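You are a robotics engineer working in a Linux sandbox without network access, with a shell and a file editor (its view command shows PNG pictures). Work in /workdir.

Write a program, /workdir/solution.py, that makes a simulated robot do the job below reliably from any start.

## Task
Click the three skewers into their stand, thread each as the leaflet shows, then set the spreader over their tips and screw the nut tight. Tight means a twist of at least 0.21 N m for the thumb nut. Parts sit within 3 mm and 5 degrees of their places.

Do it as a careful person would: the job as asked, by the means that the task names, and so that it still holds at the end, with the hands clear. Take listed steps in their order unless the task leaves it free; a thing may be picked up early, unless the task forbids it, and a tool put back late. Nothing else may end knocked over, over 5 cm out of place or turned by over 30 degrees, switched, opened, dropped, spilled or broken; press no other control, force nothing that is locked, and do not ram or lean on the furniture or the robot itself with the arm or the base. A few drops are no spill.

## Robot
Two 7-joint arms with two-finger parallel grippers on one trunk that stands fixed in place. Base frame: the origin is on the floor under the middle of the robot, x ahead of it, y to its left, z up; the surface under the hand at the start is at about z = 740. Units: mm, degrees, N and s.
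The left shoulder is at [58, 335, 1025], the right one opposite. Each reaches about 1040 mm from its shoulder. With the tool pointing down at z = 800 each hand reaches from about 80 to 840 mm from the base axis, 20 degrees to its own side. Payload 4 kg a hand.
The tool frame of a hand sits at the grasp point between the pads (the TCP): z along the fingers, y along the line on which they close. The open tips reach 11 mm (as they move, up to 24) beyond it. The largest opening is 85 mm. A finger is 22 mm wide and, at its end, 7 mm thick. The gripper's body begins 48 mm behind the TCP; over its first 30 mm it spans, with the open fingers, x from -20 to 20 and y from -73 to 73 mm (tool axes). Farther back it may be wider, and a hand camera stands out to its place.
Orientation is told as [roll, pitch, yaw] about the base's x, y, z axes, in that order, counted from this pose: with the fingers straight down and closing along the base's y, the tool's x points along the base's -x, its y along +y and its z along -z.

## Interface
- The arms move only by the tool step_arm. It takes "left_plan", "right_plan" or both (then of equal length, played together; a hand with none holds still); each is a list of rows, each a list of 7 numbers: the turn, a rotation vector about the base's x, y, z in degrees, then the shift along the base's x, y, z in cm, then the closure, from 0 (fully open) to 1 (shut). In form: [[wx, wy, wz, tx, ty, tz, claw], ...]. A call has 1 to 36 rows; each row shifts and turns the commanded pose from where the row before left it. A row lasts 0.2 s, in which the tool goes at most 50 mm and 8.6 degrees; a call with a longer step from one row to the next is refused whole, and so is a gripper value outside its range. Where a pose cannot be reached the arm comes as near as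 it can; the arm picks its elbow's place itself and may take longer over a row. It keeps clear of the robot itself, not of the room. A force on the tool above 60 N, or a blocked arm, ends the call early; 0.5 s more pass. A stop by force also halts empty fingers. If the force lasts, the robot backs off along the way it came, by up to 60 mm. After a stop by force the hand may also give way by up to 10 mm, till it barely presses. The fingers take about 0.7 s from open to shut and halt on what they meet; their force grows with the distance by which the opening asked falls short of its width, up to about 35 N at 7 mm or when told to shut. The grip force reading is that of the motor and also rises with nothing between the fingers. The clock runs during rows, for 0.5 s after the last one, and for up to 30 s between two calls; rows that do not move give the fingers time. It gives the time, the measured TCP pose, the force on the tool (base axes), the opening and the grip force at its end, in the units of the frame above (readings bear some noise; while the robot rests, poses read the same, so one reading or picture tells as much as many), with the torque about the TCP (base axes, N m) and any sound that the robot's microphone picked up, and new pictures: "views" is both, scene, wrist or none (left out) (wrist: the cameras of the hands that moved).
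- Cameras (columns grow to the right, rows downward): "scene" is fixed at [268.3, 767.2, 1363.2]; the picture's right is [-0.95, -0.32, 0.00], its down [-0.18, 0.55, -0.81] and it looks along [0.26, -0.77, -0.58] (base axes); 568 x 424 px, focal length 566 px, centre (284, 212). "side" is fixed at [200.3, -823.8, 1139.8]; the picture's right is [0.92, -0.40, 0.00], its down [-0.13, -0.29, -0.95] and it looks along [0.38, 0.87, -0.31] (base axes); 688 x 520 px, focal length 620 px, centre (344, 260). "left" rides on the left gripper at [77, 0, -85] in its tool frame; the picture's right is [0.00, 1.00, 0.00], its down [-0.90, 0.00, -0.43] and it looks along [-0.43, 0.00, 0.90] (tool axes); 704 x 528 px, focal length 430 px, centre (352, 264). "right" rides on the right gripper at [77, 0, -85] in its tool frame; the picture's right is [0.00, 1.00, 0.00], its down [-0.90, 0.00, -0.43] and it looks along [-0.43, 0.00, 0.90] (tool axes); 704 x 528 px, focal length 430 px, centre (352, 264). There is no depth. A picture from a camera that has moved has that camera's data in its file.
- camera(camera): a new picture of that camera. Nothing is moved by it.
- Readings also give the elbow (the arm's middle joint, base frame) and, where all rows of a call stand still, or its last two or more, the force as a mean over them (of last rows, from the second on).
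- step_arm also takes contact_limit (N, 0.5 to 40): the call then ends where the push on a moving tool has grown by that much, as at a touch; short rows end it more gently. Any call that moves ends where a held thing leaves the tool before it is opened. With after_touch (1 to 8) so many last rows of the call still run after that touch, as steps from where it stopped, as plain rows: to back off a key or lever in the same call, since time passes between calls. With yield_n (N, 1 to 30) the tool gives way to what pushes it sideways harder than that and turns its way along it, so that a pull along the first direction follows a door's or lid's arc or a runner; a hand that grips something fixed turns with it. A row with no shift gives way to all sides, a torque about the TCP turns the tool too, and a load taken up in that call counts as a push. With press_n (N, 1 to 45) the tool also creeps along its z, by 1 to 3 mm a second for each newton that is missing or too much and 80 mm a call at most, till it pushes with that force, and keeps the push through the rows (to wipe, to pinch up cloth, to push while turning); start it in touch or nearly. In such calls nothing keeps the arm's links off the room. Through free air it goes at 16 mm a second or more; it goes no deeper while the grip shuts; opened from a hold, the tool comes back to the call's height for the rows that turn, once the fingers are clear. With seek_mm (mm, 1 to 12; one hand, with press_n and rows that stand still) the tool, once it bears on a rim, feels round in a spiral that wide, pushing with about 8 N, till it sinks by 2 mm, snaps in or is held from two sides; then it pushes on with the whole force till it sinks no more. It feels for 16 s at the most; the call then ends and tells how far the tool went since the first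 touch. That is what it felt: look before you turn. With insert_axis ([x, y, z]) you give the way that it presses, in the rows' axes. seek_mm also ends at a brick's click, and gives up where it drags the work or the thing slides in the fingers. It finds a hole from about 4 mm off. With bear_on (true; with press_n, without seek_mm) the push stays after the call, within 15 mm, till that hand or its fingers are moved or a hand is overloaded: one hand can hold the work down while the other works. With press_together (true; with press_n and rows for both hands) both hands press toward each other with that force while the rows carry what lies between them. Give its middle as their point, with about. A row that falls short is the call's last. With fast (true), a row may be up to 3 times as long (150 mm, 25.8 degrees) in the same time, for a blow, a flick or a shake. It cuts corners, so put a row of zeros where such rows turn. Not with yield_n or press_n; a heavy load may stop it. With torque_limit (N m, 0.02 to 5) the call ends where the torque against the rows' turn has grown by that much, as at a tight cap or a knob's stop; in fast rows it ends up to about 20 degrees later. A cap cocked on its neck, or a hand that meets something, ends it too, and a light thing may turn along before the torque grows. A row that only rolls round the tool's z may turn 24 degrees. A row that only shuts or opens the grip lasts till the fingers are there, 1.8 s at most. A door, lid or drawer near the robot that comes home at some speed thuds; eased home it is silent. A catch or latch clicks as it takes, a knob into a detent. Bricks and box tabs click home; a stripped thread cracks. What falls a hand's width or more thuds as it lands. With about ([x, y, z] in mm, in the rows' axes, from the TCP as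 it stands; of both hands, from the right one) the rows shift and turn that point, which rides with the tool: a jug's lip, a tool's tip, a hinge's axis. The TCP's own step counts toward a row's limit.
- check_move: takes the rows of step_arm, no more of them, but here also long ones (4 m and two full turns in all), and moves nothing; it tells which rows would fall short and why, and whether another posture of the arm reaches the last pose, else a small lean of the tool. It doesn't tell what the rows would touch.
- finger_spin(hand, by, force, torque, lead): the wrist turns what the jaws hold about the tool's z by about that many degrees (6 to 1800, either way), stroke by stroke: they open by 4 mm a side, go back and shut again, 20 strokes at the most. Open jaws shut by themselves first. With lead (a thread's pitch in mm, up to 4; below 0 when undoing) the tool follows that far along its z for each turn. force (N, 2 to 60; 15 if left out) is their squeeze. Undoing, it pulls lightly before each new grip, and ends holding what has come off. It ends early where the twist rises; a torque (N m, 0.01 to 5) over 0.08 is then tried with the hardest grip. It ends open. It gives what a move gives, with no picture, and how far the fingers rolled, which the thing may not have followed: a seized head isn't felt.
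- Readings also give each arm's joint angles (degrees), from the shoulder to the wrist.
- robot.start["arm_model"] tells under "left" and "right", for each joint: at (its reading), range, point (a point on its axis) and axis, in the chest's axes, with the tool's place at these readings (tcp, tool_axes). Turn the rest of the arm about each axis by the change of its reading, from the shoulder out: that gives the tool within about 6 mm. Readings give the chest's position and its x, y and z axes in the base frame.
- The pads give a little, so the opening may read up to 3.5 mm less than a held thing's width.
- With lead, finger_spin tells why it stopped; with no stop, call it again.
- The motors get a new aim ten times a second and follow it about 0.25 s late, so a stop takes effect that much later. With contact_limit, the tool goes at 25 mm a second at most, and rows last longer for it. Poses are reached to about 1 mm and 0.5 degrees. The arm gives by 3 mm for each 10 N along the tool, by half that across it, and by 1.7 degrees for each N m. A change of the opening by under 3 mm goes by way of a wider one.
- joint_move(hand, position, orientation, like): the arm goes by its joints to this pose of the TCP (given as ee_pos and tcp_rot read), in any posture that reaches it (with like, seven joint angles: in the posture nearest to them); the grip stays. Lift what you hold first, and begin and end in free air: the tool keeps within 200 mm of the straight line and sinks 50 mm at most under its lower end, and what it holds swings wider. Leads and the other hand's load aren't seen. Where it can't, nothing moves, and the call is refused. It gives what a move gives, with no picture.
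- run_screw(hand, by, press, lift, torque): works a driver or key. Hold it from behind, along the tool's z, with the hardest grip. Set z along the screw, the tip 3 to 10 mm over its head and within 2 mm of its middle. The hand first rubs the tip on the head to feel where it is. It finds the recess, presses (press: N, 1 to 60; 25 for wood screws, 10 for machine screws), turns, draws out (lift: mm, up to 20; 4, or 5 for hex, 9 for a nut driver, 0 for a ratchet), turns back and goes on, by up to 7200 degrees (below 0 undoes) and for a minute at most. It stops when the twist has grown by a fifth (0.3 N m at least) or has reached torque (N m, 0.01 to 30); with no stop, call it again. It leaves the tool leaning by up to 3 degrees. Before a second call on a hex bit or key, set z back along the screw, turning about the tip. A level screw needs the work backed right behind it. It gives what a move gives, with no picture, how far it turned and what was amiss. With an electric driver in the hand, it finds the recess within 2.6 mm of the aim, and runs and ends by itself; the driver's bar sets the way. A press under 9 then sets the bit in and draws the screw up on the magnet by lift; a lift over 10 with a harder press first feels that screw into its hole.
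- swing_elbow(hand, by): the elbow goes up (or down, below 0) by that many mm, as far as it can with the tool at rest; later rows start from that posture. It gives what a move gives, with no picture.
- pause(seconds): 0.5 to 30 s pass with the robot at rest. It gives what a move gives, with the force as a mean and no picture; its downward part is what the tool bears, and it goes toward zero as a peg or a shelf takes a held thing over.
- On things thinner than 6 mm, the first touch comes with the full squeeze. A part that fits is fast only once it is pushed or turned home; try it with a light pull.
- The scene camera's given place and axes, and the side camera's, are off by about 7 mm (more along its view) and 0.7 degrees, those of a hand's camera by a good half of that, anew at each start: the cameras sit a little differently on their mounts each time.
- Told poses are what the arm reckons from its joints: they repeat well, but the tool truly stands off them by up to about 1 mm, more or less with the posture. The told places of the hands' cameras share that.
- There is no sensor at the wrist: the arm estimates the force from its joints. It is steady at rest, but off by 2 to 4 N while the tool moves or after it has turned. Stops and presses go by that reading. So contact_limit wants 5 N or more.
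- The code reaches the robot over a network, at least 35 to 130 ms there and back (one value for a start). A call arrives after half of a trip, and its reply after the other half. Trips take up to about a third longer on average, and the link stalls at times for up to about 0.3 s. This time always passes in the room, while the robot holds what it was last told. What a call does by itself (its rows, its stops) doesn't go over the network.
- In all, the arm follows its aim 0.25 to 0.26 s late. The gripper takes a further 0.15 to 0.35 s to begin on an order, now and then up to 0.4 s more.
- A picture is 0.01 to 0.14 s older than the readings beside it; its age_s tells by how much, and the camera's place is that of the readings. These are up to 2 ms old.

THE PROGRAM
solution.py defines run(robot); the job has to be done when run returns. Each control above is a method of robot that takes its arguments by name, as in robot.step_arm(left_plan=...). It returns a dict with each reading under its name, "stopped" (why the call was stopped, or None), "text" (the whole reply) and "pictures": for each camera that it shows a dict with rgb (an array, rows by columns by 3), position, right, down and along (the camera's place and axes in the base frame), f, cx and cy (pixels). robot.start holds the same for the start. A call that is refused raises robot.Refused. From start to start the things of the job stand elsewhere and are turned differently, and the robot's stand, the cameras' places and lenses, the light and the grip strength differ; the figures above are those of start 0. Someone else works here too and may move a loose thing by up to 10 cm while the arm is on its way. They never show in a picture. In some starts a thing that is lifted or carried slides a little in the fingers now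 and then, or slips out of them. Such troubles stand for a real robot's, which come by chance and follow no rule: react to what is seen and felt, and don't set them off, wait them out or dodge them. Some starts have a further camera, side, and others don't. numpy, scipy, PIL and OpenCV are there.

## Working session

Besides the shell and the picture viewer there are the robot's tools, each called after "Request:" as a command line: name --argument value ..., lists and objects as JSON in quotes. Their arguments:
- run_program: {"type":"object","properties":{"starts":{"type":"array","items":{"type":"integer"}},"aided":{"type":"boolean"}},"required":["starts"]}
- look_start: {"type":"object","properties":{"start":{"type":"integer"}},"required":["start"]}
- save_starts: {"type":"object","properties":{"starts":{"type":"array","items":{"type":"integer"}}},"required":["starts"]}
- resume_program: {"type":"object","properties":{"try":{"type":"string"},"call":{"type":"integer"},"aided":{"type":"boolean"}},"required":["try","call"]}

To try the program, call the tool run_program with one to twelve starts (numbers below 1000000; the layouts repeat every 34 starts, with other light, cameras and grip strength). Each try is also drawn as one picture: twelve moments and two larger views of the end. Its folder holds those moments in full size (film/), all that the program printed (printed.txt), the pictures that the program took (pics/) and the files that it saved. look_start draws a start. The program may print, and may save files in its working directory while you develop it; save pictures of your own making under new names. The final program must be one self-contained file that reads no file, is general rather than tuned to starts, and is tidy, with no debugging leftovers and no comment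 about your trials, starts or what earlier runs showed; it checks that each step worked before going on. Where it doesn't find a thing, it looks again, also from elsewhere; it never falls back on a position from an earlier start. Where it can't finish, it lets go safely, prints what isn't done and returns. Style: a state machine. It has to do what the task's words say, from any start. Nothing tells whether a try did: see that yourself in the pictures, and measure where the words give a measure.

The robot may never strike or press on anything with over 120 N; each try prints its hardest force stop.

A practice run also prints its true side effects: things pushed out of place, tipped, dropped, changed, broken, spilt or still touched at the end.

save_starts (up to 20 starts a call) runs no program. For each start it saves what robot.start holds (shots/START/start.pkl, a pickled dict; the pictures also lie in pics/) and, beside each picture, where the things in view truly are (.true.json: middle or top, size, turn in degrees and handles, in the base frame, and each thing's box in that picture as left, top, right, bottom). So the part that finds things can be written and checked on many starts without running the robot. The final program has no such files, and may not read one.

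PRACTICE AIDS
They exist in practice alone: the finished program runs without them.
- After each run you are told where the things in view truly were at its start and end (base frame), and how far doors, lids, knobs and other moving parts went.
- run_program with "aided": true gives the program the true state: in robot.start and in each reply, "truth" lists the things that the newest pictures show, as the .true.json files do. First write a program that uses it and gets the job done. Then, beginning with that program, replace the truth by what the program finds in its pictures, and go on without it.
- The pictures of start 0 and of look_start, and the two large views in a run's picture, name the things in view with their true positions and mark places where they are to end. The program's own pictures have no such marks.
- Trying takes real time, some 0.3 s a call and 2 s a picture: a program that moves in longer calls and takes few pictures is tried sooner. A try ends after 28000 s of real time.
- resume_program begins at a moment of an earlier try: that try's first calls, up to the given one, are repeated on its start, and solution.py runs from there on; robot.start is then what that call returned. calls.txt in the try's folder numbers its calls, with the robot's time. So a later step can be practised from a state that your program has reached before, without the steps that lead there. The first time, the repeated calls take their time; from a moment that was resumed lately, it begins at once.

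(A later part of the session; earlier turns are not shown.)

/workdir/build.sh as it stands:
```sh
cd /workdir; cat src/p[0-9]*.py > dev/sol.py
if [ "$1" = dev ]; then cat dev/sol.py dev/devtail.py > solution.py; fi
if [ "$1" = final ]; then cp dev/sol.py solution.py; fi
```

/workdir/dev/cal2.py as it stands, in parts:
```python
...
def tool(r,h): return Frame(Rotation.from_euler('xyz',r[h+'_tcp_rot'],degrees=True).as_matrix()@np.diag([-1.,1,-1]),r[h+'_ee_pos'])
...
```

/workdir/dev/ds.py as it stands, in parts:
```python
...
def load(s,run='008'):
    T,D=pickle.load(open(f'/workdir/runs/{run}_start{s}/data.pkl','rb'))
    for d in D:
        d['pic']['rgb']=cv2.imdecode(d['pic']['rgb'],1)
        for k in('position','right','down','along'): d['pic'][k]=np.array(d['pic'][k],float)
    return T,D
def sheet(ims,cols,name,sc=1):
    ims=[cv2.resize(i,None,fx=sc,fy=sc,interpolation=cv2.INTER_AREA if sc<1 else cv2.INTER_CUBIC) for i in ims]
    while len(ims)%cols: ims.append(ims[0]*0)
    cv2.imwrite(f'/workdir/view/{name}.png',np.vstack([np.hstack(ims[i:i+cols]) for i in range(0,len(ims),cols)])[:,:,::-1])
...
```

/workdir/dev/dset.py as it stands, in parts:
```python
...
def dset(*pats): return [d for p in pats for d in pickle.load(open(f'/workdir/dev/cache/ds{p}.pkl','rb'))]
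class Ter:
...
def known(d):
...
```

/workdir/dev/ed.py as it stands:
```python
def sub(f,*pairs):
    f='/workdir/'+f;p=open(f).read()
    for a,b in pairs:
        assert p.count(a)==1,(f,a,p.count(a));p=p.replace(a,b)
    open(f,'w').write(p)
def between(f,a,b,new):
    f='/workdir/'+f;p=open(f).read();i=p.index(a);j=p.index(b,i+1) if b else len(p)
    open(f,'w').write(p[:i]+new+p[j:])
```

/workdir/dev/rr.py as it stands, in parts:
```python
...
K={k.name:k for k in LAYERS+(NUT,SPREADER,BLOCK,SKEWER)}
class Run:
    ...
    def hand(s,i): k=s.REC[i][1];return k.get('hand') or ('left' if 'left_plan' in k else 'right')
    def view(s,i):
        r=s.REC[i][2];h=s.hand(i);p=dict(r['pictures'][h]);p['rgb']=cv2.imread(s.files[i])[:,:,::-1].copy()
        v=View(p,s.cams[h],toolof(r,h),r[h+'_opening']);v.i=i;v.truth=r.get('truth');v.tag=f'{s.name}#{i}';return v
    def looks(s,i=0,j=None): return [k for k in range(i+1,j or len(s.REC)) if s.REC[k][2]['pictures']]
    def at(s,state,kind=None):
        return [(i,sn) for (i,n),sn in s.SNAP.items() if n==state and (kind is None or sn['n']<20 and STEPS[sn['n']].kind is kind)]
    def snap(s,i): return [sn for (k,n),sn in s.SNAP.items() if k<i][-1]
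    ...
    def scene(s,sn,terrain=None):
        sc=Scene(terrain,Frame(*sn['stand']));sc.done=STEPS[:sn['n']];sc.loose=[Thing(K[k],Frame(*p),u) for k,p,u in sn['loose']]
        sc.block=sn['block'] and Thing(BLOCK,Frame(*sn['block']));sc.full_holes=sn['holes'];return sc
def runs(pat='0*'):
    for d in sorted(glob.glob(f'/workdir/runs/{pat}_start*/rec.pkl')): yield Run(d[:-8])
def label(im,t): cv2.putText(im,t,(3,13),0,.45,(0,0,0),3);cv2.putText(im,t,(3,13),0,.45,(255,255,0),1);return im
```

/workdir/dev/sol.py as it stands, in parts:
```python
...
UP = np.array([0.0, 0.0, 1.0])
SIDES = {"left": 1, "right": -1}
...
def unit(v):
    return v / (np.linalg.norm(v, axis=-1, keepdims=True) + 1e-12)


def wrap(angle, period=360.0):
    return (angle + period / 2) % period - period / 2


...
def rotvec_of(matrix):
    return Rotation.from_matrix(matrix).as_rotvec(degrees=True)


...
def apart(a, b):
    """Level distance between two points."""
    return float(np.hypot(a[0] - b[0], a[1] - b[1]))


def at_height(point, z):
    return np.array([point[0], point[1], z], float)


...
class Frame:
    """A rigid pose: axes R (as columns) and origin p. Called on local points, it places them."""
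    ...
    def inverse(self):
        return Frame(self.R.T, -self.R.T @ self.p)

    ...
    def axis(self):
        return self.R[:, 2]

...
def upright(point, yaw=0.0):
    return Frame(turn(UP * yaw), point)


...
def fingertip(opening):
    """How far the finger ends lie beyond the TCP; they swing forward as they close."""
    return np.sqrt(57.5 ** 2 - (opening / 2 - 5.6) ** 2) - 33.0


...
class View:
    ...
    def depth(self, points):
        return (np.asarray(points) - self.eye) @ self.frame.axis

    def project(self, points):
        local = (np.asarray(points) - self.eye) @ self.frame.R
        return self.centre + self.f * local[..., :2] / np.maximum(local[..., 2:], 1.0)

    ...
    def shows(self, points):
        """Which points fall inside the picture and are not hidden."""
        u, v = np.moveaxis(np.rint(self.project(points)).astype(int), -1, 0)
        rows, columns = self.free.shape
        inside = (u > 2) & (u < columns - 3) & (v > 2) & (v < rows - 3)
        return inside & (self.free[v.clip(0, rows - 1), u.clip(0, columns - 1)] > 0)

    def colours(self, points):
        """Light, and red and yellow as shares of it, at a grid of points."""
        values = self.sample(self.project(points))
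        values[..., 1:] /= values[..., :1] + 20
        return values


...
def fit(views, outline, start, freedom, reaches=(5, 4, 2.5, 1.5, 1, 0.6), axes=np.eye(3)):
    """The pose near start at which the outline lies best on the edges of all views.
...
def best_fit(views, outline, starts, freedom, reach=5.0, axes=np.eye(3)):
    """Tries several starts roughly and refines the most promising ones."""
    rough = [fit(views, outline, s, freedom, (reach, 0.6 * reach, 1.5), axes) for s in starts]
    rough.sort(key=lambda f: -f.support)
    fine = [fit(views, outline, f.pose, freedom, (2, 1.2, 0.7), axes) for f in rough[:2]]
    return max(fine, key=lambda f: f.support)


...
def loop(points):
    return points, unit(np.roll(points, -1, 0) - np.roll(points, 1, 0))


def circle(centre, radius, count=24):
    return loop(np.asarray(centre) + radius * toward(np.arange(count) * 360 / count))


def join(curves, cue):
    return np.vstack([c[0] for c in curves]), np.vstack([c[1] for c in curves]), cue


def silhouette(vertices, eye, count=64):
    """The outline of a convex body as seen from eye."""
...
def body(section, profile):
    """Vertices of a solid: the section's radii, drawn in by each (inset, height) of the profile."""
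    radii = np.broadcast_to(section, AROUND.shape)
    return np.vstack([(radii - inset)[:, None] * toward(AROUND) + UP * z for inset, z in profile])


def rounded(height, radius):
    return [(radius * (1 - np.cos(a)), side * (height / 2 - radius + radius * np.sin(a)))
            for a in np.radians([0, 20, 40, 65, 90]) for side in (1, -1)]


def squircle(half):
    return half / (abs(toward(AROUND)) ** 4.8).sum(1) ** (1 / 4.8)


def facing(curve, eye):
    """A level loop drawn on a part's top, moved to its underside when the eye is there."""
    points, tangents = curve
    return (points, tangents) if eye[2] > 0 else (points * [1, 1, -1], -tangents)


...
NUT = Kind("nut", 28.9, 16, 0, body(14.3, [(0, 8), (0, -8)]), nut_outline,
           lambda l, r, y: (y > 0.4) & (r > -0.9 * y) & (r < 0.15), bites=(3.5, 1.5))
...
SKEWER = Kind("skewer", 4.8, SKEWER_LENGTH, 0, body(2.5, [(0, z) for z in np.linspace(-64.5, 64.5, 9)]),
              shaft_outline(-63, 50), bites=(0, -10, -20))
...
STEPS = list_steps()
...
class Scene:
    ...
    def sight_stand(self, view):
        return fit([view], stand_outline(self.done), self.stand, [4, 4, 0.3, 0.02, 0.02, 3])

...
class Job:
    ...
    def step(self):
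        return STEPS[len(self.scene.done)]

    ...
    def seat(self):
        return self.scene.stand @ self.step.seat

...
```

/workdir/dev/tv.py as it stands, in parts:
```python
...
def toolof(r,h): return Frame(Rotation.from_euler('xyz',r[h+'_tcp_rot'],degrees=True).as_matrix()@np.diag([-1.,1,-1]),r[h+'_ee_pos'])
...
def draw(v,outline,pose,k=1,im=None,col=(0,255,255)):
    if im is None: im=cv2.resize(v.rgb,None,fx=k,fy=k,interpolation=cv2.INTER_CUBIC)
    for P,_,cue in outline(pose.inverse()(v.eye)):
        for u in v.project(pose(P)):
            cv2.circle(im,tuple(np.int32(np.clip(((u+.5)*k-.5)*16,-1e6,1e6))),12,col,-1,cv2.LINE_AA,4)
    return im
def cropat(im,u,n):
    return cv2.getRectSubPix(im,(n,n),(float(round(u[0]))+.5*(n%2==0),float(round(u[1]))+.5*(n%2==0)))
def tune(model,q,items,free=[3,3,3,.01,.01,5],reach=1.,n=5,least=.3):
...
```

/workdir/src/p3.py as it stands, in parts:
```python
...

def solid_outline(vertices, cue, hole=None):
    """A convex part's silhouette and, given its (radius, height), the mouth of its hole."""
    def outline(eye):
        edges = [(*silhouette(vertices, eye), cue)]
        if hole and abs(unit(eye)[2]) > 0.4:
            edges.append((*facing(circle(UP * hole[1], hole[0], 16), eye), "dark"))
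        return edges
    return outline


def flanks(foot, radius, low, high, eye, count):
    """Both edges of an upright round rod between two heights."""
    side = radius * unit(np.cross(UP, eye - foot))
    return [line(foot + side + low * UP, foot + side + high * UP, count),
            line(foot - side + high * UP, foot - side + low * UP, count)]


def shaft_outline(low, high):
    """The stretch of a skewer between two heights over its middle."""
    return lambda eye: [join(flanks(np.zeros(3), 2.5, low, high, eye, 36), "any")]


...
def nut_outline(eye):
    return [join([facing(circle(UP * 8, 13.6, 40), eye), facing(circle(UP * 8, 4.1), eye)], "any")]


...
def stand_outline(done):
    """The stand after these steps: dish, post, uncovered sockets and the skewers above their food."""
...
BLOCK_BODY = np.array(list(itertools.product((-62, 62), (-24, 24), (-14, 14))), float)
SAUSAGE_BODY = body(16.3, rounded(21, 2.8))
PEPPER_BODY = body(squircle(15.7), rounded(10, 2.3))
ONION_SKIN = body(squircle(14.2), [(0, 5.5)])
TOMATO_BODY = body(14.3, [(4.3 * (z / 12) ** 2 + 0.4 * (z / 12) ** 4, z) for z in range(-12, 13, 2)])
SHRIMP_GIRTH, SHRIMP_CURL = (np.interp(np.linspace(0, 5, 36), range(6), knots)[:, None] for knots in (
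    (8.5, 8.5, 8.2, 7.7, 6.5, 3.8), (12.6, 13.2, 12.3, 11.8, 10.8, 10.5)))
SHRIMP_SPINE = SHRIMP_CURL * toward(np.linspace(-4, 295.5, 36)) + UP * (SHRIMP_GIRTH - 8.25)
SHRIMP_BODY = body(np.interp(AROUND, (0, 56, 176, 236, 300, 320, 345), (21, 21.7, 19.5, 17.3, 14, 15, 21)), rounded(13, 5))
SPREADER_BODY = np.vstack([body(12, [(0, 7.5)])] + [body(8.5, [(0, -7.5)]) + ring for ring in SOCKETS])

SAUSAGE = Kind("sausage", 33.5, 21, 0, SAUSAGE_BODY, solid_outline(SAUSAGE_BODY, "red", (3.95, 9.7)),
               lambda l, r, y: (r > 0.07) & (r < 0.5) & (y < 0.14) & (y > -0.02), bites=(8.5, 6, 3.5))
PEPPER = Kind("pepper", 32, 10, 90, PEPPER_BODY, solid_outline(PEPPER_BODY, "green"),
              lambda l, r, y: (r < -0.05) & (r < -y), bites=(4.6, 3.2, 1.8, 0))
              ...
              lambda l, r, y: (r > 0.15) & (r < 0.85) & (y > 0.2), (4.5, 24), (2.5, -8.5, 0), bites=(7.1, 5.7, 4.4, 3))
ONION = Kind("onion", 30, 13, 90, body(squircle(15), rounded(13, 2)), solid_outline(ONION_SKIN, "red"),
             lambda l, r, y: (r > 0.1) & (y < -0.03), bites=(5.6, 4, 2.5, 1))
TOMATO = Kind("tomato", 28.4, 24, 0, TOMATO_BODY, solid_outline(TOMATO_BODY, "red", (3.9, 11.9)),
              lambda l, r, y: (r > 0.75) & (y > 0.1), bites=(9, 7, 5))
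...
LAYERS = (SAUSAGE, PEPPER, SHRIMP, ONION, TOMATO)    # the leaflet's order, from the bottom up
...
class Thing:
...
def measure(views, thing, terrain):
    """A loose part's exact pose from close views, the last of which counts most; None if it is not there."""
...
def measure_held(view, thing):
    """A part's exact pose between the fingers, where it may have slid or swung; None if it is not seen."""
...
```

View /workdir/view/a.png

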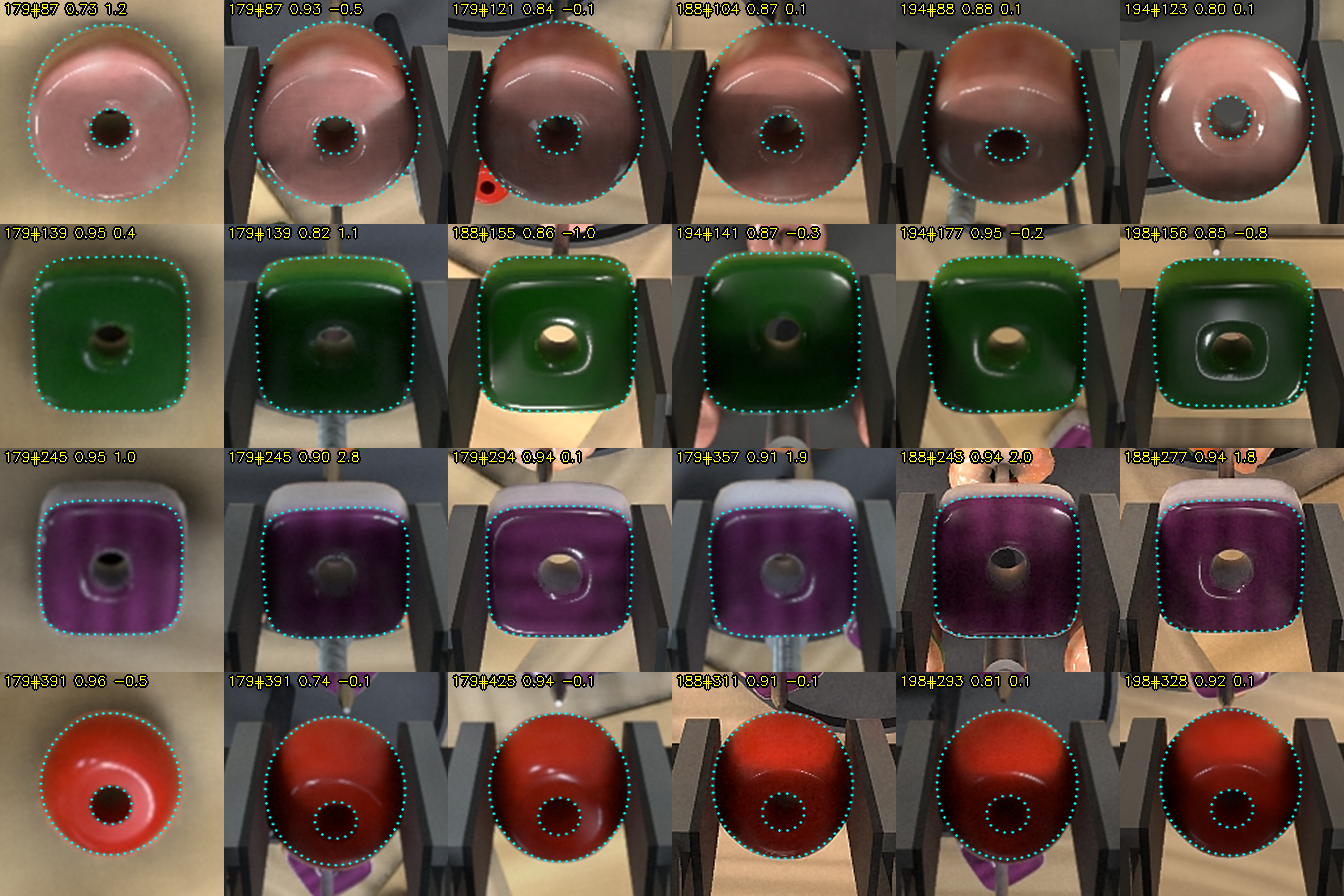

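```bash
cd /workdir/dev && cat > t19.py <<'E'
from dset import *
def so(vertices,cue,radius,height,hc=None):
    mouth=loop(circle(UP*height,radius,16)[0][::-1])
    def outline(eye):
        e=[(*silhouette(vertices,eye),cue)]
        if abs(unit(eye)[2])>.4: e.append((*facing(mouth,eye),hc or cue))
        return e
    return outline
M={'sausage':(lambda q:so(body(q[0],rounded(21,q[1])),'red',q[2],q[3]),[16.3,2.8,3.95,9.7]),
 'pepper':(lambda q:so(body(squircle(q[0]),rounded(10,q[1])),'green',q[2],q[3]),[15.7,2.3,4,4]),
 'onion':(lambda q:so(body(squircle(q[0]),[(0,q[1])]),'red',q[2],q[3]),[14.2,5.5,4,5]),
 'tomato':(lambda q:so(body(q[0],[(q[1]*(z/12)**2+.4*(z/12)**4,z) for z in range(-12,13,2)]),'red',q[2],q[3]),[14.3,4.3,3.9,11.9])}
for kind in list(M)+['shrimp']:
    D=[(d,*known(d)) for d in dset('009') if d['kind']==kind];items=[]
    for d,p,q in D:
        if p: items.append((p,[d['lo'],d['hi']]))
        if q: items.append((q,[d['held']]))
    outs=[K[kind].outline]
    if kind in M: outs.append(M[kind][0](tune(*M[kind],items,free=[2,2,.01,.01,.01,3],reach=.8,n=4)))
    for o in outs:
        A=[];B=[]
        for d,p,q in D:
            if p: f=fit([d['hi'],d['lo']],o,p,[5,5,4,12,12,15],(4,2.4,1.5,2,1.2,.7));A.append([f.pose.lean,f.pose.p[2]-p.p[2],f.support])
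            if q:
                v=d['held'];ac=unit(np.cross(v.tool.R[:,1],q.axis));ax=np.column_stack([ac,np.cross(q.axis,ac),q.axis])
                f=fit([v],o,q,[4,1,4,.02,12,8],(4,2.4,1.5,2,1.2,.7),ax);B.append([*((f.pose.p-q.p)@ax),*(rotvec_of(f.pose.R@q.R.T)@ax)[1:],f.support])
        print(kind,'table',np.mean(A,0),np.std(A,0),'held',np.mean(B,0),np.std(B,0))
E
python t19.py
```

```text
31 [16.05  2.66  3.81  9.3 ] 
    [-0.05 -0.03 -0.   -0.03  0.84] [0.19 0.16 0.   0.14 0.06] 0.6962345249397434
sausage table [ 3.37 -1.72  0.84] [2.59 0.96 0.05] held [ 0.2  -0.01 -0.6   0.04  0.    0.92] [0.34 0.11 0.63 0.65 0.41 0.03]
sausage table [ 3.01 -0.71  0.86] [3.2  0.74 0.03] held [-0.3   0.02  0.29 -0.57 -0.03  0.87] [0.38 0.11 0.69 0.75 0.55 0.05]
34 [15.73  1.74  3.56  3.76] 
    [ 0.1  -0.07  0.    0.22  0.89] [0.37 0.53 0.   0.63 0.04] 0.8166827582833727
pepper table [8.44 1.05 0.92] [4.37 0.75 0.05] held [-0.98 -0.11  1.37 -1.22  0.62  0.97] [0.7  0.18 0.54 1.49 0.58 0.01]
pepper table [ 3.25 -0.22  0.89] [1.89 0.75 0.03] held [-0.59 -0.04  0.37 -1.31  0.6   0.94] [0.75 0.13 0.45 2.23 0.58 0.02]
34 [14.28  4.91  4.13  5.03] 
    [-0.18 -0.07  0.    0.6   0.92] [0.24 0.26 0.   0.77 0.03] 0.8697323479366792
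onion table [ 2.17 -0.31  0.95] [0.83 0.82 0.02] held [ 0.17  0.02 -0.03 -0.51  0.73  0.95] [0.53 0.11 0.61 0.96 1.27 0.02]
onion table [ 2.03 -0.    0.95] [1.16 0.81 0.02] held [ 0.25  0.02  0.32 -0.18  0.7   0.93] [0.47 0.1  0.58 0.96 1.28 0.02]
26 [14.41  4.2   3.81 12.14] 
    [ 0.03 -0.    0.    0.01  0.9 ] [0.29 0.19 0.   0.04 0.05] 0.786240339228002
tomato table [0.88 0.3  0.93] [0.38 0.5  0.04] held [-0.67 -0.03  1.29  0.94  0.01  0.88] [0.53 0.11 0.77 0.93 0.38 0.07]
tomato table [ 0.99 -0.21  0.94] [0.43 0.56 0.02] held [-0.3   0.    0.41 -0.22  0.01  0.89] [0.55 0.09 0.88 1.08 0.5  0.05]Traceback (most recent call last):
  File "/workdir/dev/t19.py", line 14, in <module>
    D=[(d,*known(d)) for d in dset('009') if d['kind']==kind];items=[]
           ~~~~~^^^
  File "/workdir/dev/dset.py", line 34, in known
    p=fit([d['lo']],k.outline,upright(at_height(d['pose'].p,z),yaw),[3,3,.01,.01,.01,.01 if t else 3]).pose;q=None
      ~~~^^^^^^^^^^^^^^^^^^^^^^^^^^^^^^^^^^^^^^^^^^^^^^^^^^^^^^^^^^^^^^^^^^^^^^^^^^^^^^^^^^^^^^^^^^^^^
  File "/workdir/dev/sol.py", line 246, in fit
    for points, tangents, cue in outline(pose.inverse()(view.eye)):
                                 ~~~~~~~^^^^^^^^^^^^^^^^^^^^^^^^^^
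  File "/workdir/dev/sol.py", line 400, in shrimp_outline
    rays = unit(eye / SHRIMP_SQUASH - SHRIMP_SPINE)
                      ^^^^^^^^^^^^^
NameError: name 'SHRIMP_SQUASH' is not defined
```

```bash
cd /workdir/dev && python - <<'E'
from ed import *
between('src/p3.py','def solid_outline','def flanks','''def solid_outline(vertices, cue, mouth_height):
    """A convex part's silhouette and the mouth of its hole."""
    mouth = loop(circle(UP * mouth_height, 3.85, 16)[0][::-1])

    def outline(eye):
        return [join([silhouette(vertices, eye)] + [facing(mouth, eye)] * int(abs(unit(eye)[2]) > 0.4), cue)]
    return outline


''')
sub('src/p3.py',("SHRIMP_SPINE = ","SHRIMP_SQUASH = np.array([1, 1, 0.765])\nSHRIMP_SPINE = "),
('body(16.3, rounded(21, 2.8))','body(16.1, rounded(21, 2.7))'),('body(squircle(15.7), rounded(10, 2.3))','body(squircle(15.7), rounded(10, 1.8))'),
('body(squircle(14.2), [(0, 5.5)])','body(squircle(14.3), [(0, 5)])'),('body(14.3, [(4.3 *','body(14.4, [(4.2 *'),
('"red", (3.95, 9.7))','"red", 9.4)'),('PEPPER_BODY, "green")','PEPPER_BODY, "green", 3.8)'),('ONION_SKIN, "red")','ONION_SKIN, "red", 5)'),('"red", (3.9, 11.9))','"red", 12.1)'))
E
sh ../build.sh; cat > t20.py <<'E'
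from dset import *
def s2(q):
    b=solid_outline(body(q[0],rounded(21,q[1])),'red',q[2]);rim=circle(UP*q[3],q[4],40)
    def o(eye):
        P,T=facing(rim,eye);m=unit(P*[1,1,0])@unit(eye)>.15
        return b(eye)+[(P[m],T[m],'any')]*int(m.sum()>2)
    return o
for kind in ['sausage','shrimp','pepper']:
    D=[(d,*known(d)) for d in dset('009') if d['kind']==kind]
    outs=[K[kind].outline]+[s2([16.1,2.7,9.4,8.5,15.7])]*(kind=='sausage')
    for o in outs:
        A=[];B=[]
        for d,p,q in D:
            if p: f=fit([d['hi'],d['lo']],o,p,[5,5,4,12,12,15],(4,2.4,1.5,2,1.2,.7));A.append([f.pose.lean,f.pose.p[2]-p.p[2],f.support])
            if q:
                v=d['held'];ac=unit(np.cross(v.tool.R[:,1],q.axis));ax=np.column_stack([ac,np.cross(q.axis,ac),q.axis])
                f=fit([v],o,q,[4,1,4,.02,12,8],(4,2.4,1.5,2,1.2,.7),ax);B.append([*((f.pose.p-q.p)@ax),*(rotvec_of(f.pose.R@q.R.T)@ax)[1:],f.support])
        print(kind,'table',np.mean(A,0),np.std(A,0),'held',np.mean(B,0),np.std(B,0))
E
python t20.py; cat > t21.py <<'E'
from dset import *
last=[]
bf=sol.best_fit
def spy(*a,**k): r=bf(*a,**k);last.append(r);return r
sol.best_fit=spy
E=collections.defaultdict(list)
for d in dset(*sys.argv[1:]):
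    k=K[d['kind']];t=d['true'];last.clear()
    p=measure([d['hi'],d['lo']],Thing(k,d['pose0'],d['s0']),Ter(d))
    if not p: print(d['tag'],k.name,'NOT MEASURED');continue
    ye=lambda p,t: wrap(p.yaw-t['yaw'],k.period) if k.period else 0
    tl=lambda t:90-abs(90-t['tilt'])
    if t:
        e=[p.lean-tl(t),ye(p,t),p.p[2]-t['centre'][2]];E[k.name,'table'].append(e)
        if abs(e[0])>3 or abs(e[1])>4 or abs(e[2])>1.6: print(d['tag'],k.name,'table',np.array(e),tl(t),[round(f.support,2) for f in last])
    if 'held' in d:
        g=d['grip'].inverse()@p;g.p[1]=0;q0=d['held'].tool@g;h=d['htrue'];last.clear();q=measure_held(d['held'],Thing(k,q0))
        if not q: print(d['tag'],k.name,'NOT HELD');continue
        e=[q.lean-tl(h),ye(q,h),q.p[2]-h['centre'][2]] if h else [q.lean,0,q.p[2]-q0.p[2]];E[k.name,'held'].append(e+[apart(q.p,q0.p),last[0].support,last[-1].support-last[0].support])
        if abs(e[0])>3 or abs(e[1])>4 or abs(e[2])>2 or apart(q.p,q0.p)>1.7 or q.lean>1: print(d['tag'],k.name,'held',np.array(e),'true tilt',h and tl(h),'moved',q.p-q0.p,[round(f.support,2) for f in last])
for k in sorted(E): print(k,len(E[k]),np.mean(E[k],0),np.std(E[k],0))
E
python t21.py 009
```

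```text
sausage table [ 3.31 -0.92  0.86] [3.03 0.74 0.03] held [-0.34  0.01  0.16 -0.57 -0.02  0.87] [0.34 0.11 0.68 0.82 0.41 0.05]
sausage table [ 2.7  -0.92  0.86] [2.11 0.74 0.04] held [-0.29  0.01  0.14  0.4  -0.03  0.86] [0.34 0.1  0.64 1.63 0.43 0.05]
shrimp table [ 1.98 -0.78  0.88] [1.17 0.92 0.02] held [ 0.45  0.47 -0.46 -0.24  1.41  0.9 ] [1.03 0.76 1.35 2.09 2.49 0.03]
pepper table [4.01 0.08 0.86] [1.57 0.82 0.03] held [-0.85 -0.06  1.16 -0.06  0.65  0.93] [0.7  0.11 0.7  4.12 0.58 0.03]
179#157 pepper held [-0.03 -0.49  0.37] true tilt 12 moved [ 1.44 -2.58 -0.59] [0.89, 0.92]
179#174 pepper held [-0.08  1.43 -0.39] true tilt 3 moved [-0.26  0.01  0.01] [0.89, 0.93]
179#210 shrimp held [ 0.14  0.17 -0.3 ] true tilt 0 moved [-1.74  0.46 -0.  ] [0.86, 0.94]
179#461 nut held [4.93 0.   2.54] true tilt None moved [0.66 2.39 2.54] [0.86, 0.98]
188#336 tomato held [10.42  0.   -1.86] true tilt 23 moved [ 0.27 -0.36 -0.03] [0.76, 0.85]
194#88 sausage table [11.95  0.   -1.31] 0 [0.85]
194#88 sausage held [-4.56  0.   -1.18] true tilt 11 moved [1.4 0.5 1.6] [0.71, 0.88]
198#88 sausage table [ 8.94  0.   -1.47] 0 [0.81]
198#88 sausage held [-0.79  0.    0.44] true tilt 10 moved [ 1.76 -0.96  2.92] [0.6, 0.9]
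198#105 sausage table [ 7.85  0.   -1.63] 0 [0.84]
198#105 sausage held [-1.21  0.    0.36] true tilt 8 moved [ 1.72 -1.13  2.68] [0.66, 0.92]
200#94 sausage table [12.57  0.   -0.03] 0 [0.82]
200#94 sausage held [-1.09  0.   -0.61] true tilt 7 moved [ 0.69 -0.34 -0.  ] [0.75, 0.8]
200#111 sausage held [-0.78  0.   -1.64] true tilt 2 moved [-0.06  0.52  0.  ] [0.85, 0.87]
200#128 sausage held [-1.78  0.   -1.5 ] true tilt 2 moved [-1.91  0.11  0.  ] [0.86, 0.89]
200#248 shrimp held [ 0.28  2.75 -0.5 ] true tilt 0 moved [ 0.59 -1.76 -0.01] [0.88, 0.94]
202#124 sausage table [ 4.08  0.   -0.52] 20 [0.91]
202#124 sausage held [-1.91  0.   -1.29] true tilt 3 moved [-0.   0.2 -0. ] [0.79, 0.87]
202#357 tomato table [-0.55  0.    2.09] 90 [0.94]
202#357 tomato held [-0.58  0.    0.81] true tilt 2 moved [ 0.62 -0.18  0.01] [0.87, 0.91]
('nut', 'held') 6 [0.96 0.   0.42 0.54 0.94 0.03] [1.78 0.   0.95 0.87 0.03 0.04]
('onion', 'held') 18 [-0.29  1.06 -0.18  0.41  0.88  0.02] [0.83 1.61 0.39 0.24 0.03 0.02]
('onion', 'table') 18 [0.   0.78 0.5 ] [0.   0.55 0.  ]
('pepper', 'held') 18 [-0.06  0.67 -0.23  0.53  0.9   0.03] [0.44 0.68 0.31 0.64 0.03 0.01]
('pepper', 'table') 18 [ 0.08  0.   -0.  ] [0.32 0.6  0.  ]
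('sausage', 'held') 18 [-0.65  0.   -0.44  0.64  0.81  0.07] [1.19 0.   0.6  0.69 0.09 0.08]
('sausage', 'table') 18 [2.43 0.   0.02] [4.44 0.   0.75]
('shrimp', 'held') 16 [ 0.02 -0.07 -0.05  0.91  0.88  0.03] [0.46 1.38 0.35 0.53 0.04 0.03]
('shrimp', 'table') 17 [ 0.   -0.08 -0.44] [0.   1.33 0.24]
('spreader', 'held') 5 [0.14 0.   0.   0.23 0.95 0.01] [0.08 0.   0.   0.13 0.01 0.  ]
('tomato', 'held') 15 [ 0.51  0.   -0.36  0.38  0.86  0.04] [2.69 0.   0.66 0.29 0.06 0.03]
('tomato', 'table') 15 [0.14 0.   0.16] [0.69 0.   0.52]
```

```bash
cd /workdir/dev && cat > t17.py <<'E'
from dset import *
ims=[]
for w in ('lo','held'):
  for d in [d for d in dset('009') if d['kind']=='nut']:
    p,q=known(d);v=d[w];x=p if w=='lo' else q
    f=fit([v],NUT.outline,x,[2,2,.01,.01,.01,8]);k=224/(46*v.f/v.depth(x.p))
    ims.append(label(cropat(draw(v,NUT.outline,f.pose,k),(v.project(x.p)+.5)*k,224),f'{d["tag"]} {f.support:.2f}'))
r=Run(171);v=r.view([i for i in r.looks() if i>=76][0]);p=[Frame(*p) for k,p,u in r.snap(76)['loose'] if k=='nut'][0]
sheet(ims,6,'a')
E
python t17.py
```

```text
(no output)
```

View /workdir/view/a.png

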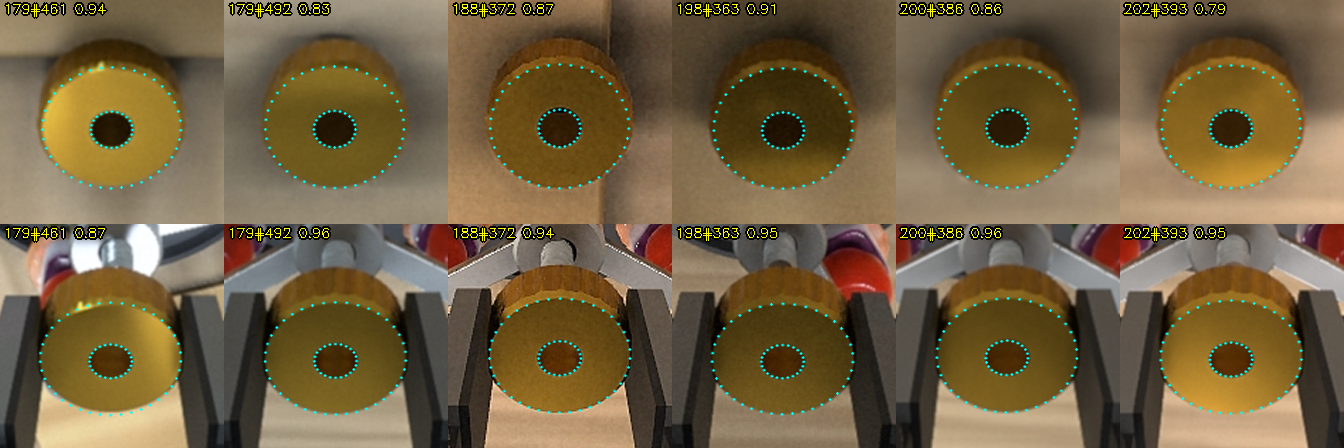

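```bash
cd /workdir/dev && cat > t22.py <<'E'
from dset import *
items=[]
for d in [d for d in dset('009') if d['kind']=='nut' and d['tag']!='179#461']:
    p,q=known(d);items+=[(p,[d['lo'],d['hi']]),(q,[d['held']])]
def m(q):
    b=body(q[0],[(0,6.5),(0,q[1])])
    return lambda eye:[(*silhouette(b,eye,40),'yellow'),join([facing(circle(UP*8,q[2],30),eye),facing(circle(UP*8,q[3]),eye)],'any')]
tune(m,[14.2,-3,13.5,4.1],items,free=[2,2,.01,.01,.01,3],reach=1.,n=4)
ims=[]
for r in (Run(188),Run(202)):
    for i,sn in r.at('check')[1::3]+r.at('check')[-2:-1]:
        v=r.view(r.looks(i)[STEPS[sn['n']].kind is SKEWER]);p=Frame(*sn['stand']);k=.9
        ims.append(label(cropat(cv2.resize(v.rgb,None,fx=k,fy=k,interpolation=cv2.INTER_AREA),v.project(p.p+UP*70)*k,330),v.tag))
sheet(ims,4,'a')
E
python t22.py
```

```text
10 [14.45 -3.27 13.67  4.22] 
    [-0.01  0.02 -0.   -0.    0.91] [0.11 0.04 0.   0.02 0.06] 0.8258641232953203
```

View /workdir/view/a.png

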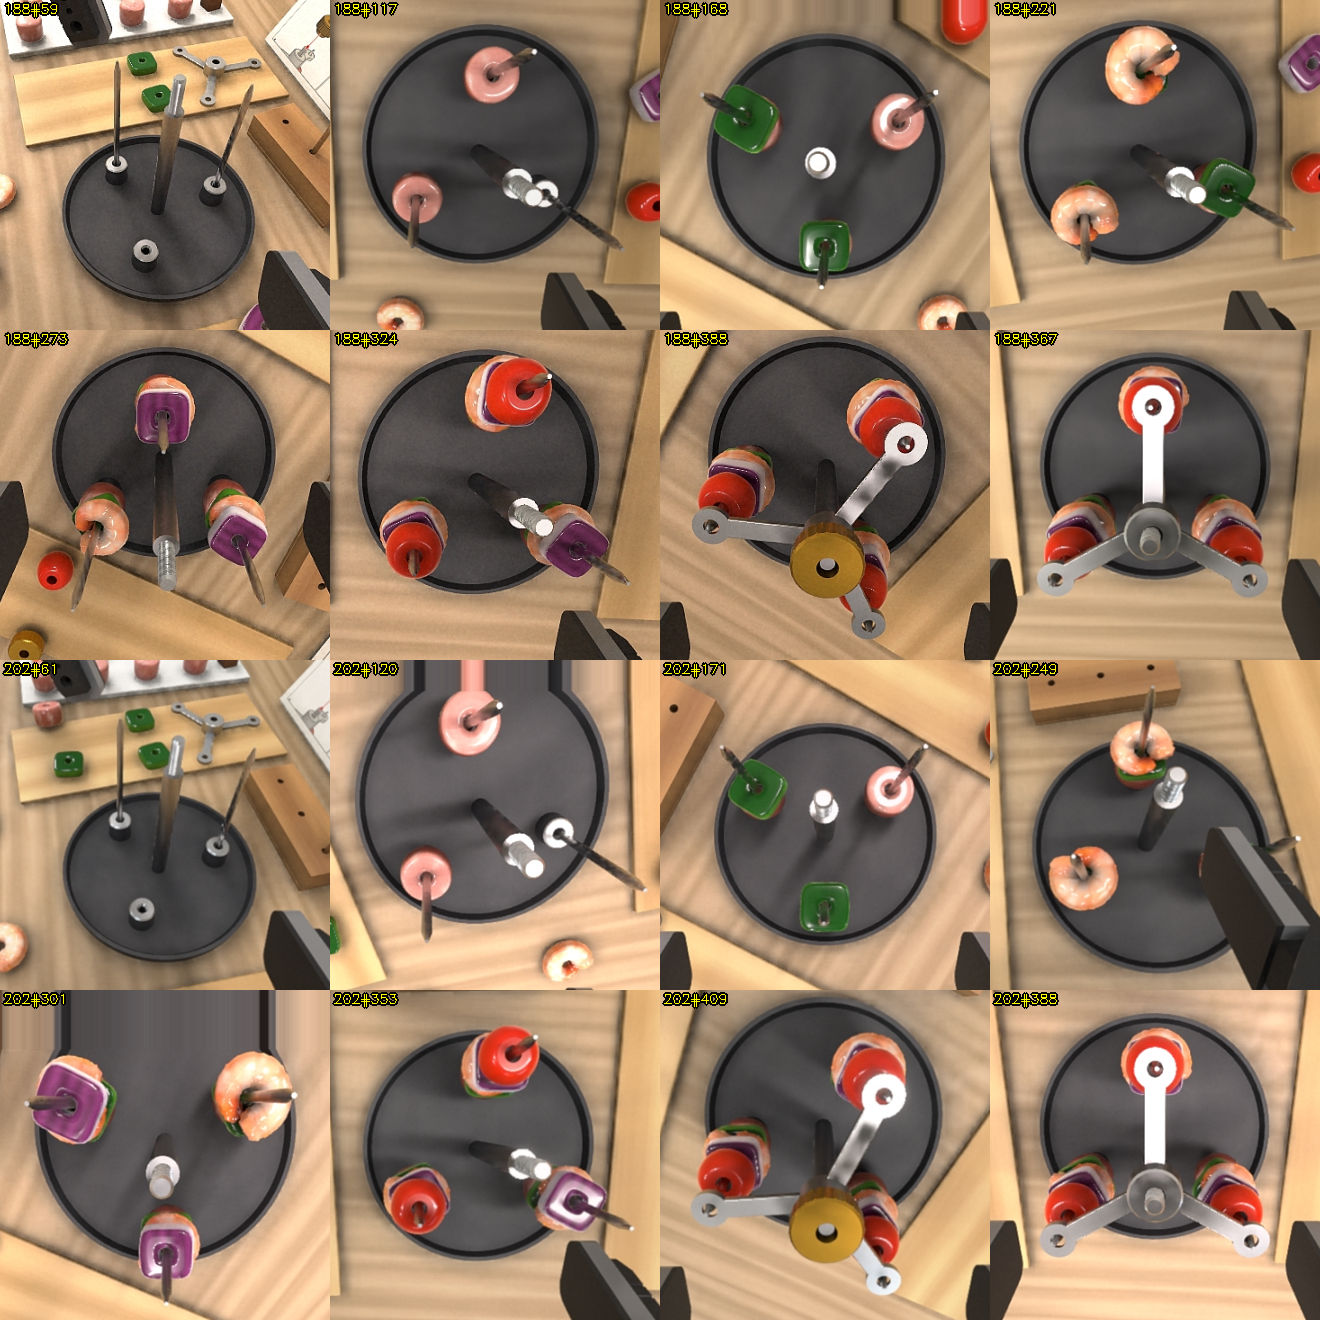

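```bash
cd /workdir/dev && python - <<'E'
from ed import *
sub('src/p3.py',('''    return [join([facing(circle(UP * 8, 13.6, 40), eye), facing(circle(UP * 8, 4.1), eye)], "any")]''',
'''    face = [facing(circle(UP * 8, radius, 28), eye) for radius in (13.7, 4.2)]
    return [(*silhouette(KNURL, eye, 40), "yellow"), join(face, "any")]'''),
("SPREADER_BODY = ","KNURL = body(14.4, [(0, 6.5), (0, -3.3)])\nSPREADER_BODY = "))
E
sh ../build.sh; grep -ho "'heard': '[^']*'" ../runs/009*/log.txt | sort | uniq -c; cat > t23.py <<'E'
from dset import *
E=collections.defaultdict(list)
def test(v,st,step):
    k=step.kind;seat=st@step.seat
    yaws=np.arange(0,k.period,30) if k in LAYERS and k.period else [0]
    o=shaft_outline(-40,50) if k is SKEWER else k.outline
    f=best_fit([v],o,[seat@upright(np.zeros(3),y) for y in yaws],[1.5,1.5,2,1,1,15],3)
    c=k.colour(*v.colours(seat(circle(UP*(k.height/2-1),9.5,36)[0])[None]).T).mean() if k.colour else 0
    return [f.support,apart(f.pose.p,seat.p),f.pose.p[2]-seat.p[2],f.pose.lean,c]
for r in runs(sys.argv[1]):
    for i,sn in r.at('check'):
        n=sn['n'];k=STEPS[n].kind;v=r.view(r.looks(i)[k is SKEWER]);st=Frame(*sn['stand'])
        if n>3: st=upright(st.p,y0)
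        f=fit([v],stand_outline(STEPS[:n]),st,[4,4,.3,.02,.02,3 if n<=3 else .02]);st=f.pose;y0=st.yaw
        E[k.name,1].append(test(v,st,STEPS[n])+[f.support])
        if n<19 and v.shows(st(STEPS[n+1].seat.p)): E[STEPS[n+1].kind.name,0].append(test(v,st,STEPS[n+1])+[f.support])
for k in sorted(E): print(k,len(E[k]),np.min(E[k],0),np.max(E[k],0))
E
python t23.py 009
```

```text
     22 'heard': 'snap'
      1 'heard': 'thud'
      1 'heard': 'thud, thud'
('nut', 0) 5 [ 0.38  0.25 -1.89  0.18  0.    0.53] [0.43 1.41 0.43 0.41 0.   0.62]
('nut', 1) 5 [ 0.92  0.2  -0.59  0.32  1.    0.52] [0.96 1.18 0.84 0.86 1.   0.61]
('onion', 0) 15 [ 0.19  0.44 -2.07  0.05  0.    0.62] [0.42 2.49 3.07 0.64 0.   0.78]
('onion', 1) 15 [ 0.71  0.84 -5.01  0.26  0.86  0.62] [0.93 2.76 0.53 1.47 1.   0.78]
('pepper', 0) 18 [ 0.06  0.19 -1.22  0.01  0.    0.7 ] [0.24 3.25 1.36 0.13 0.   0.84]
('pepper', 1) 18 [0.86 0.16 0.92 0.1  0.89 0.7 ] [0.95 2.09 3.   0.35 1.   0.84]
('sausage', 0) 17 [ 0.07  0.36 -1.24  0.03  0.    0.54] [0.39 1.89 1.05 0.28 0.   0.79]
('sausage', 1) 18 [ 0.84  0.05 -0.64  0.24  0.83  0.64] [0.93 1.62 4.43 1.33 1.   0.79]
('shrimp', 0) 15 [ 0.35  0.3  -1.05  0.01  0.    0.68] [0.62 1.93 0.5  0.4  0.   0.8 ]
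('shrimp', 1) 15 [ 0.79  0.33 -1.42  0.08  0.14  0.62] [0.92 1.84 3.59 0.5  0.36 0.8 ]
('skewer', 0) 16 [ 0.09  0.08 -0.06  0.07  0.    0.48] [0.61 1.57 0.01 1.47 0.   0.76]
('skewer', 1) 22 [ 0.72  0.09 -0.    0.03  0.    0.48] [0.97 0.76 0.02 0.76 0.   0.76]
('spreader', 0) 5 [ 0.35  0.55 -4.25  0.61  0.75  0.63] [0.54 1.77 0.72 1.5  1.   0.73]
('spreader', 1) 5 [0.93 0.15 0.21 0.08 1.   0.53] [0.95 0.83 0.45 0.56 1.   0.62]
('tomato', 0) 13 [ 0.14  0.45 -2.96  0.07  0.    0.63] [0.38 2.65 0.98 0.57 0.   0.79]
('tomato', 1) 15 [ 0.77  0.18 -0.89  0.13  0.61  0.63] [0.93 1.66 3.13 1.09 0.97 0.79]
```

```bash
cd /workdir/dev && cat > t24.py <<'E'
from rr import *
for r in runs(sys.argv[1]):
    for h in SIDES:
        J=np.array([x[2][h+'_joint angles'] for x in r.REC])
        idx=[0,2,4,7,10,15,25,45,70,120,200,300]
        print(r.name,h[0],' '.join('%d/%d/%d'%tuple(J[i,:3]) for i in idx if i<len(J)))
E
python t24.py 009; python - <<'E'
import pickle
s=pickle.load(open('/workdir/shots/0/start.pkl','rb'))
print(s['arm_model']['left'])
E
```

```text
170 l -29/31/-60 -39/-36/-42 -85/-19/-87 -128/-36/-110 -140/-20/-103 -140/-20/-103 -140/-20/-103 -175/-61/-125 -175/-63/-125 -113/-55/-90 -104/-64/-89
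170 r -30/38/-70 -41/9/-31 -41/9/-31 -41/9/-31 -35/-33/-34 -138/-51/-139 -147/-51/-146 -146/-59/-144 -146/-59/-143 -155/-40/-137 -175/-61/-137
171 l -4/33/-41 -3/-22/-33 -9/4/-37 -3/27/-34 -44/9/-34 -44/9/-34 -44/9/-34 7/57/-8 13/55/-5 -14/7/0 -139/-5/-116
171 r -25/32/-62 -33/8/-21 -33/8/-21 -33/8/-21 -27/-31/-32 5/56/-43 7/64/-70 -63/16/-61 -138/-23/-97 -122/-32/-34 -140/-46/-71
179 l 18/22/-21 17/-18/-21 12/3/-14 9/24/-11 -19/7/-5 -19/7/-5 -19/7/-5 25/55/3 1/7/18 62/30/43 23/8/44 43/36/18
179 r -46/32/-84 -49/10/-40 -49/10/-40 -49/10/-40 -43/-36/-35 -142/-53/-133 -154/-49/-145 -137/-24/-95 -111/-41/-96 -137/-32/-85 -125/-59/-103 -136/-29/-89
188 l 7/19/-27 3/-20/-29 -1/3/-28 2/25/-24 -34/8/-22 -34/8/-22 -34/8/-22 22/53/19 60/28/37 30/30/33 43/47/29 8/7/27
188 r -8/17/-45 -22/7/-8 -22/7/-8 -22/7/-8 -15/-27/-28 8/53/-46 1/58/-67 -58/13/-53 -56/12/-50 -56/12/-50 -59/13/-54 19/48/-38
194 l 17/22/-21 17/22/-21 15/-18/-22 8/24/-13 -21/7/-7 -21/7/-7 -21/7/-7 -21/7/-7 -21/7/-7 -12/31/-35 6/7/24 6/7/24
194 r 118/-38/77 119/-9/130 119/-9/130 119/-9/130 132/41/149 52/34/71 12/58/30 28/61/40 45/61/53 46/16/78 44/55/60 -1/63/10
198 l 19/23/-20 19/-18/-20 14/2/-12 10/24/-9 -18/7/-3 -18/7/-3 -18/7/-3 -18/7/-3 24/53/3 52/18/13 -2/7/14 -2/7/14
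198 r -25/31/-61 -33/8/-21 -33/8/-21 -33/8/-21 -27/-31/-32 11/52/-44 -6/45/-66 3/64/-50 -53/12/-46 -53/11/-45 20/44/-29 15/44/-35
200 l 5/32/-29 9/-19/-25 5/3/-21 5/24/-18 -26/8/-13 -26/8/-13 -26/8/-13 -29/8/-16 26/52/4 32/51/2 2/7/20 10/7/28
200 r -39/38/-82 -48/10/-39 -48/10/-39 -48/10/-39 -42/-36/-35 -151/-49/-144 -157/-53/-140 -144/-66/-129 -136/-25/-93 -140/-45/-71 -86/-90/-82 -142/-82/-89
202 l -34/28/-65 -48/-41/-41 -87/-27/-80 -127/-39/-105 -138/-23/-98 -138/-23/-98 -137/-45/-122 -143/-53/-127 -141/-60/-130 -130/-47/-117 -129/-54/-112 -137/-41/-135
202 r 4/19/-33 -12/7/3 -12/7/3 -12/7/3 -3/-24/-23 -34/8/-22 -34/8/-22 -33/8/-21 -32/8/-20 -32/8/-19 -31/8/-19 -139/-43/-74
{'at': [-27.43, 20.38, -66.37, 89.5, 18.79, 82.45, 139.84], 'range': [[-175.0, 175.0], [-126.0, 126.0], [-175.0, 175.0], [2.0, 145.0], [-175.0, 175.0], [-117.0, 117.0], [-175.0, 175.0]], 'point': [[60.0, 330.0, -128.4], [57.5, 334.8, 0.0], [119.6, 374.2, 197.2], [180.9, 403.1, 396.5], [335.3, 265.2, 371.1], [415.5, 197.4, 357.2], [415.4, 197.3, 189.8]], 'axis': [[0.0, 0.0, -1.0], [-0.4606, 0.8876, 0.0], [0.3091, 0.1604, 0.9374], [0.5777, 0.7513, -0.319], [0.7582, -0.6387, -0.1313], [0.6443, 0.7648, 0.0003], [0.0003, 0.0002, -1.0]], 'slides': [False, False, False, False, False, False, False], 'tcp': [415.5, 197.3, 47.7], 'tool_axes': [[-1.0, -0.0008, -0.0003], [-0.0008, 1.0, 0.0002], [0.0003, 0.0002, -1.0]]}
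```

```bash
cd /workdir/dev && cat > t25.py <<'E'
from dset import *
def obs(pat):
    for r in runs(pat):
        for i,sn in r.at('click_in'):
            L=r.looks(i)
            if not L or L[0]>i+5: continue
            v=r.view(L[0]);tool=toolof(r.REC[L[0]][2],sn['side']);sc=r.scene(sn)
            if r.hand(L[0])==sn['side']: continue
            yield r,sn,v,tool,sc
def tips(q):
    z=fingertip(4.8)+q[3]
    V=np.array([[sx*x,sy*y,h] for x,h in ((q[0],z-36),(q[0],z-q[1]),(q[0]-.3*q[1],z-.3*q[1]),(q[0]-q[1],z)) for y in (q[2],) for sx in(1,-1) for sy in (1,-1)])
    def o(eye):
        P,T=silhouette(V,eye,80);m=P[:,2]>z-28
        return [(P[m],T[m],'dark')]
    return o
if __name__=='__main__':
    ims=[]
    for r,sn,v,tool,sc in obs('009'):
        if abs(v.frame.axis@tool.R[:,1])<.5 or len(ims)>=12: continue
        off=at_height(sc.sight_stand(v).pose.p-sc.stand.p,0);o=tips([11,4,9.5,0]);f=fit([v],o,tool+off,[4,4,4,.01,.01,.01]);k=3.2
        ims.append(label(cropat(draw(v,o,f.pose,k),(v.project(tool.p+off-UP*8)+.5)*k,330),f'{v.tag} {f.support:.2f} {(f.pose.p-tool.p-off)@tool.R}'))
    sheet(ims,4,'a')
E
python t25.py
```

```text
(no output)
```

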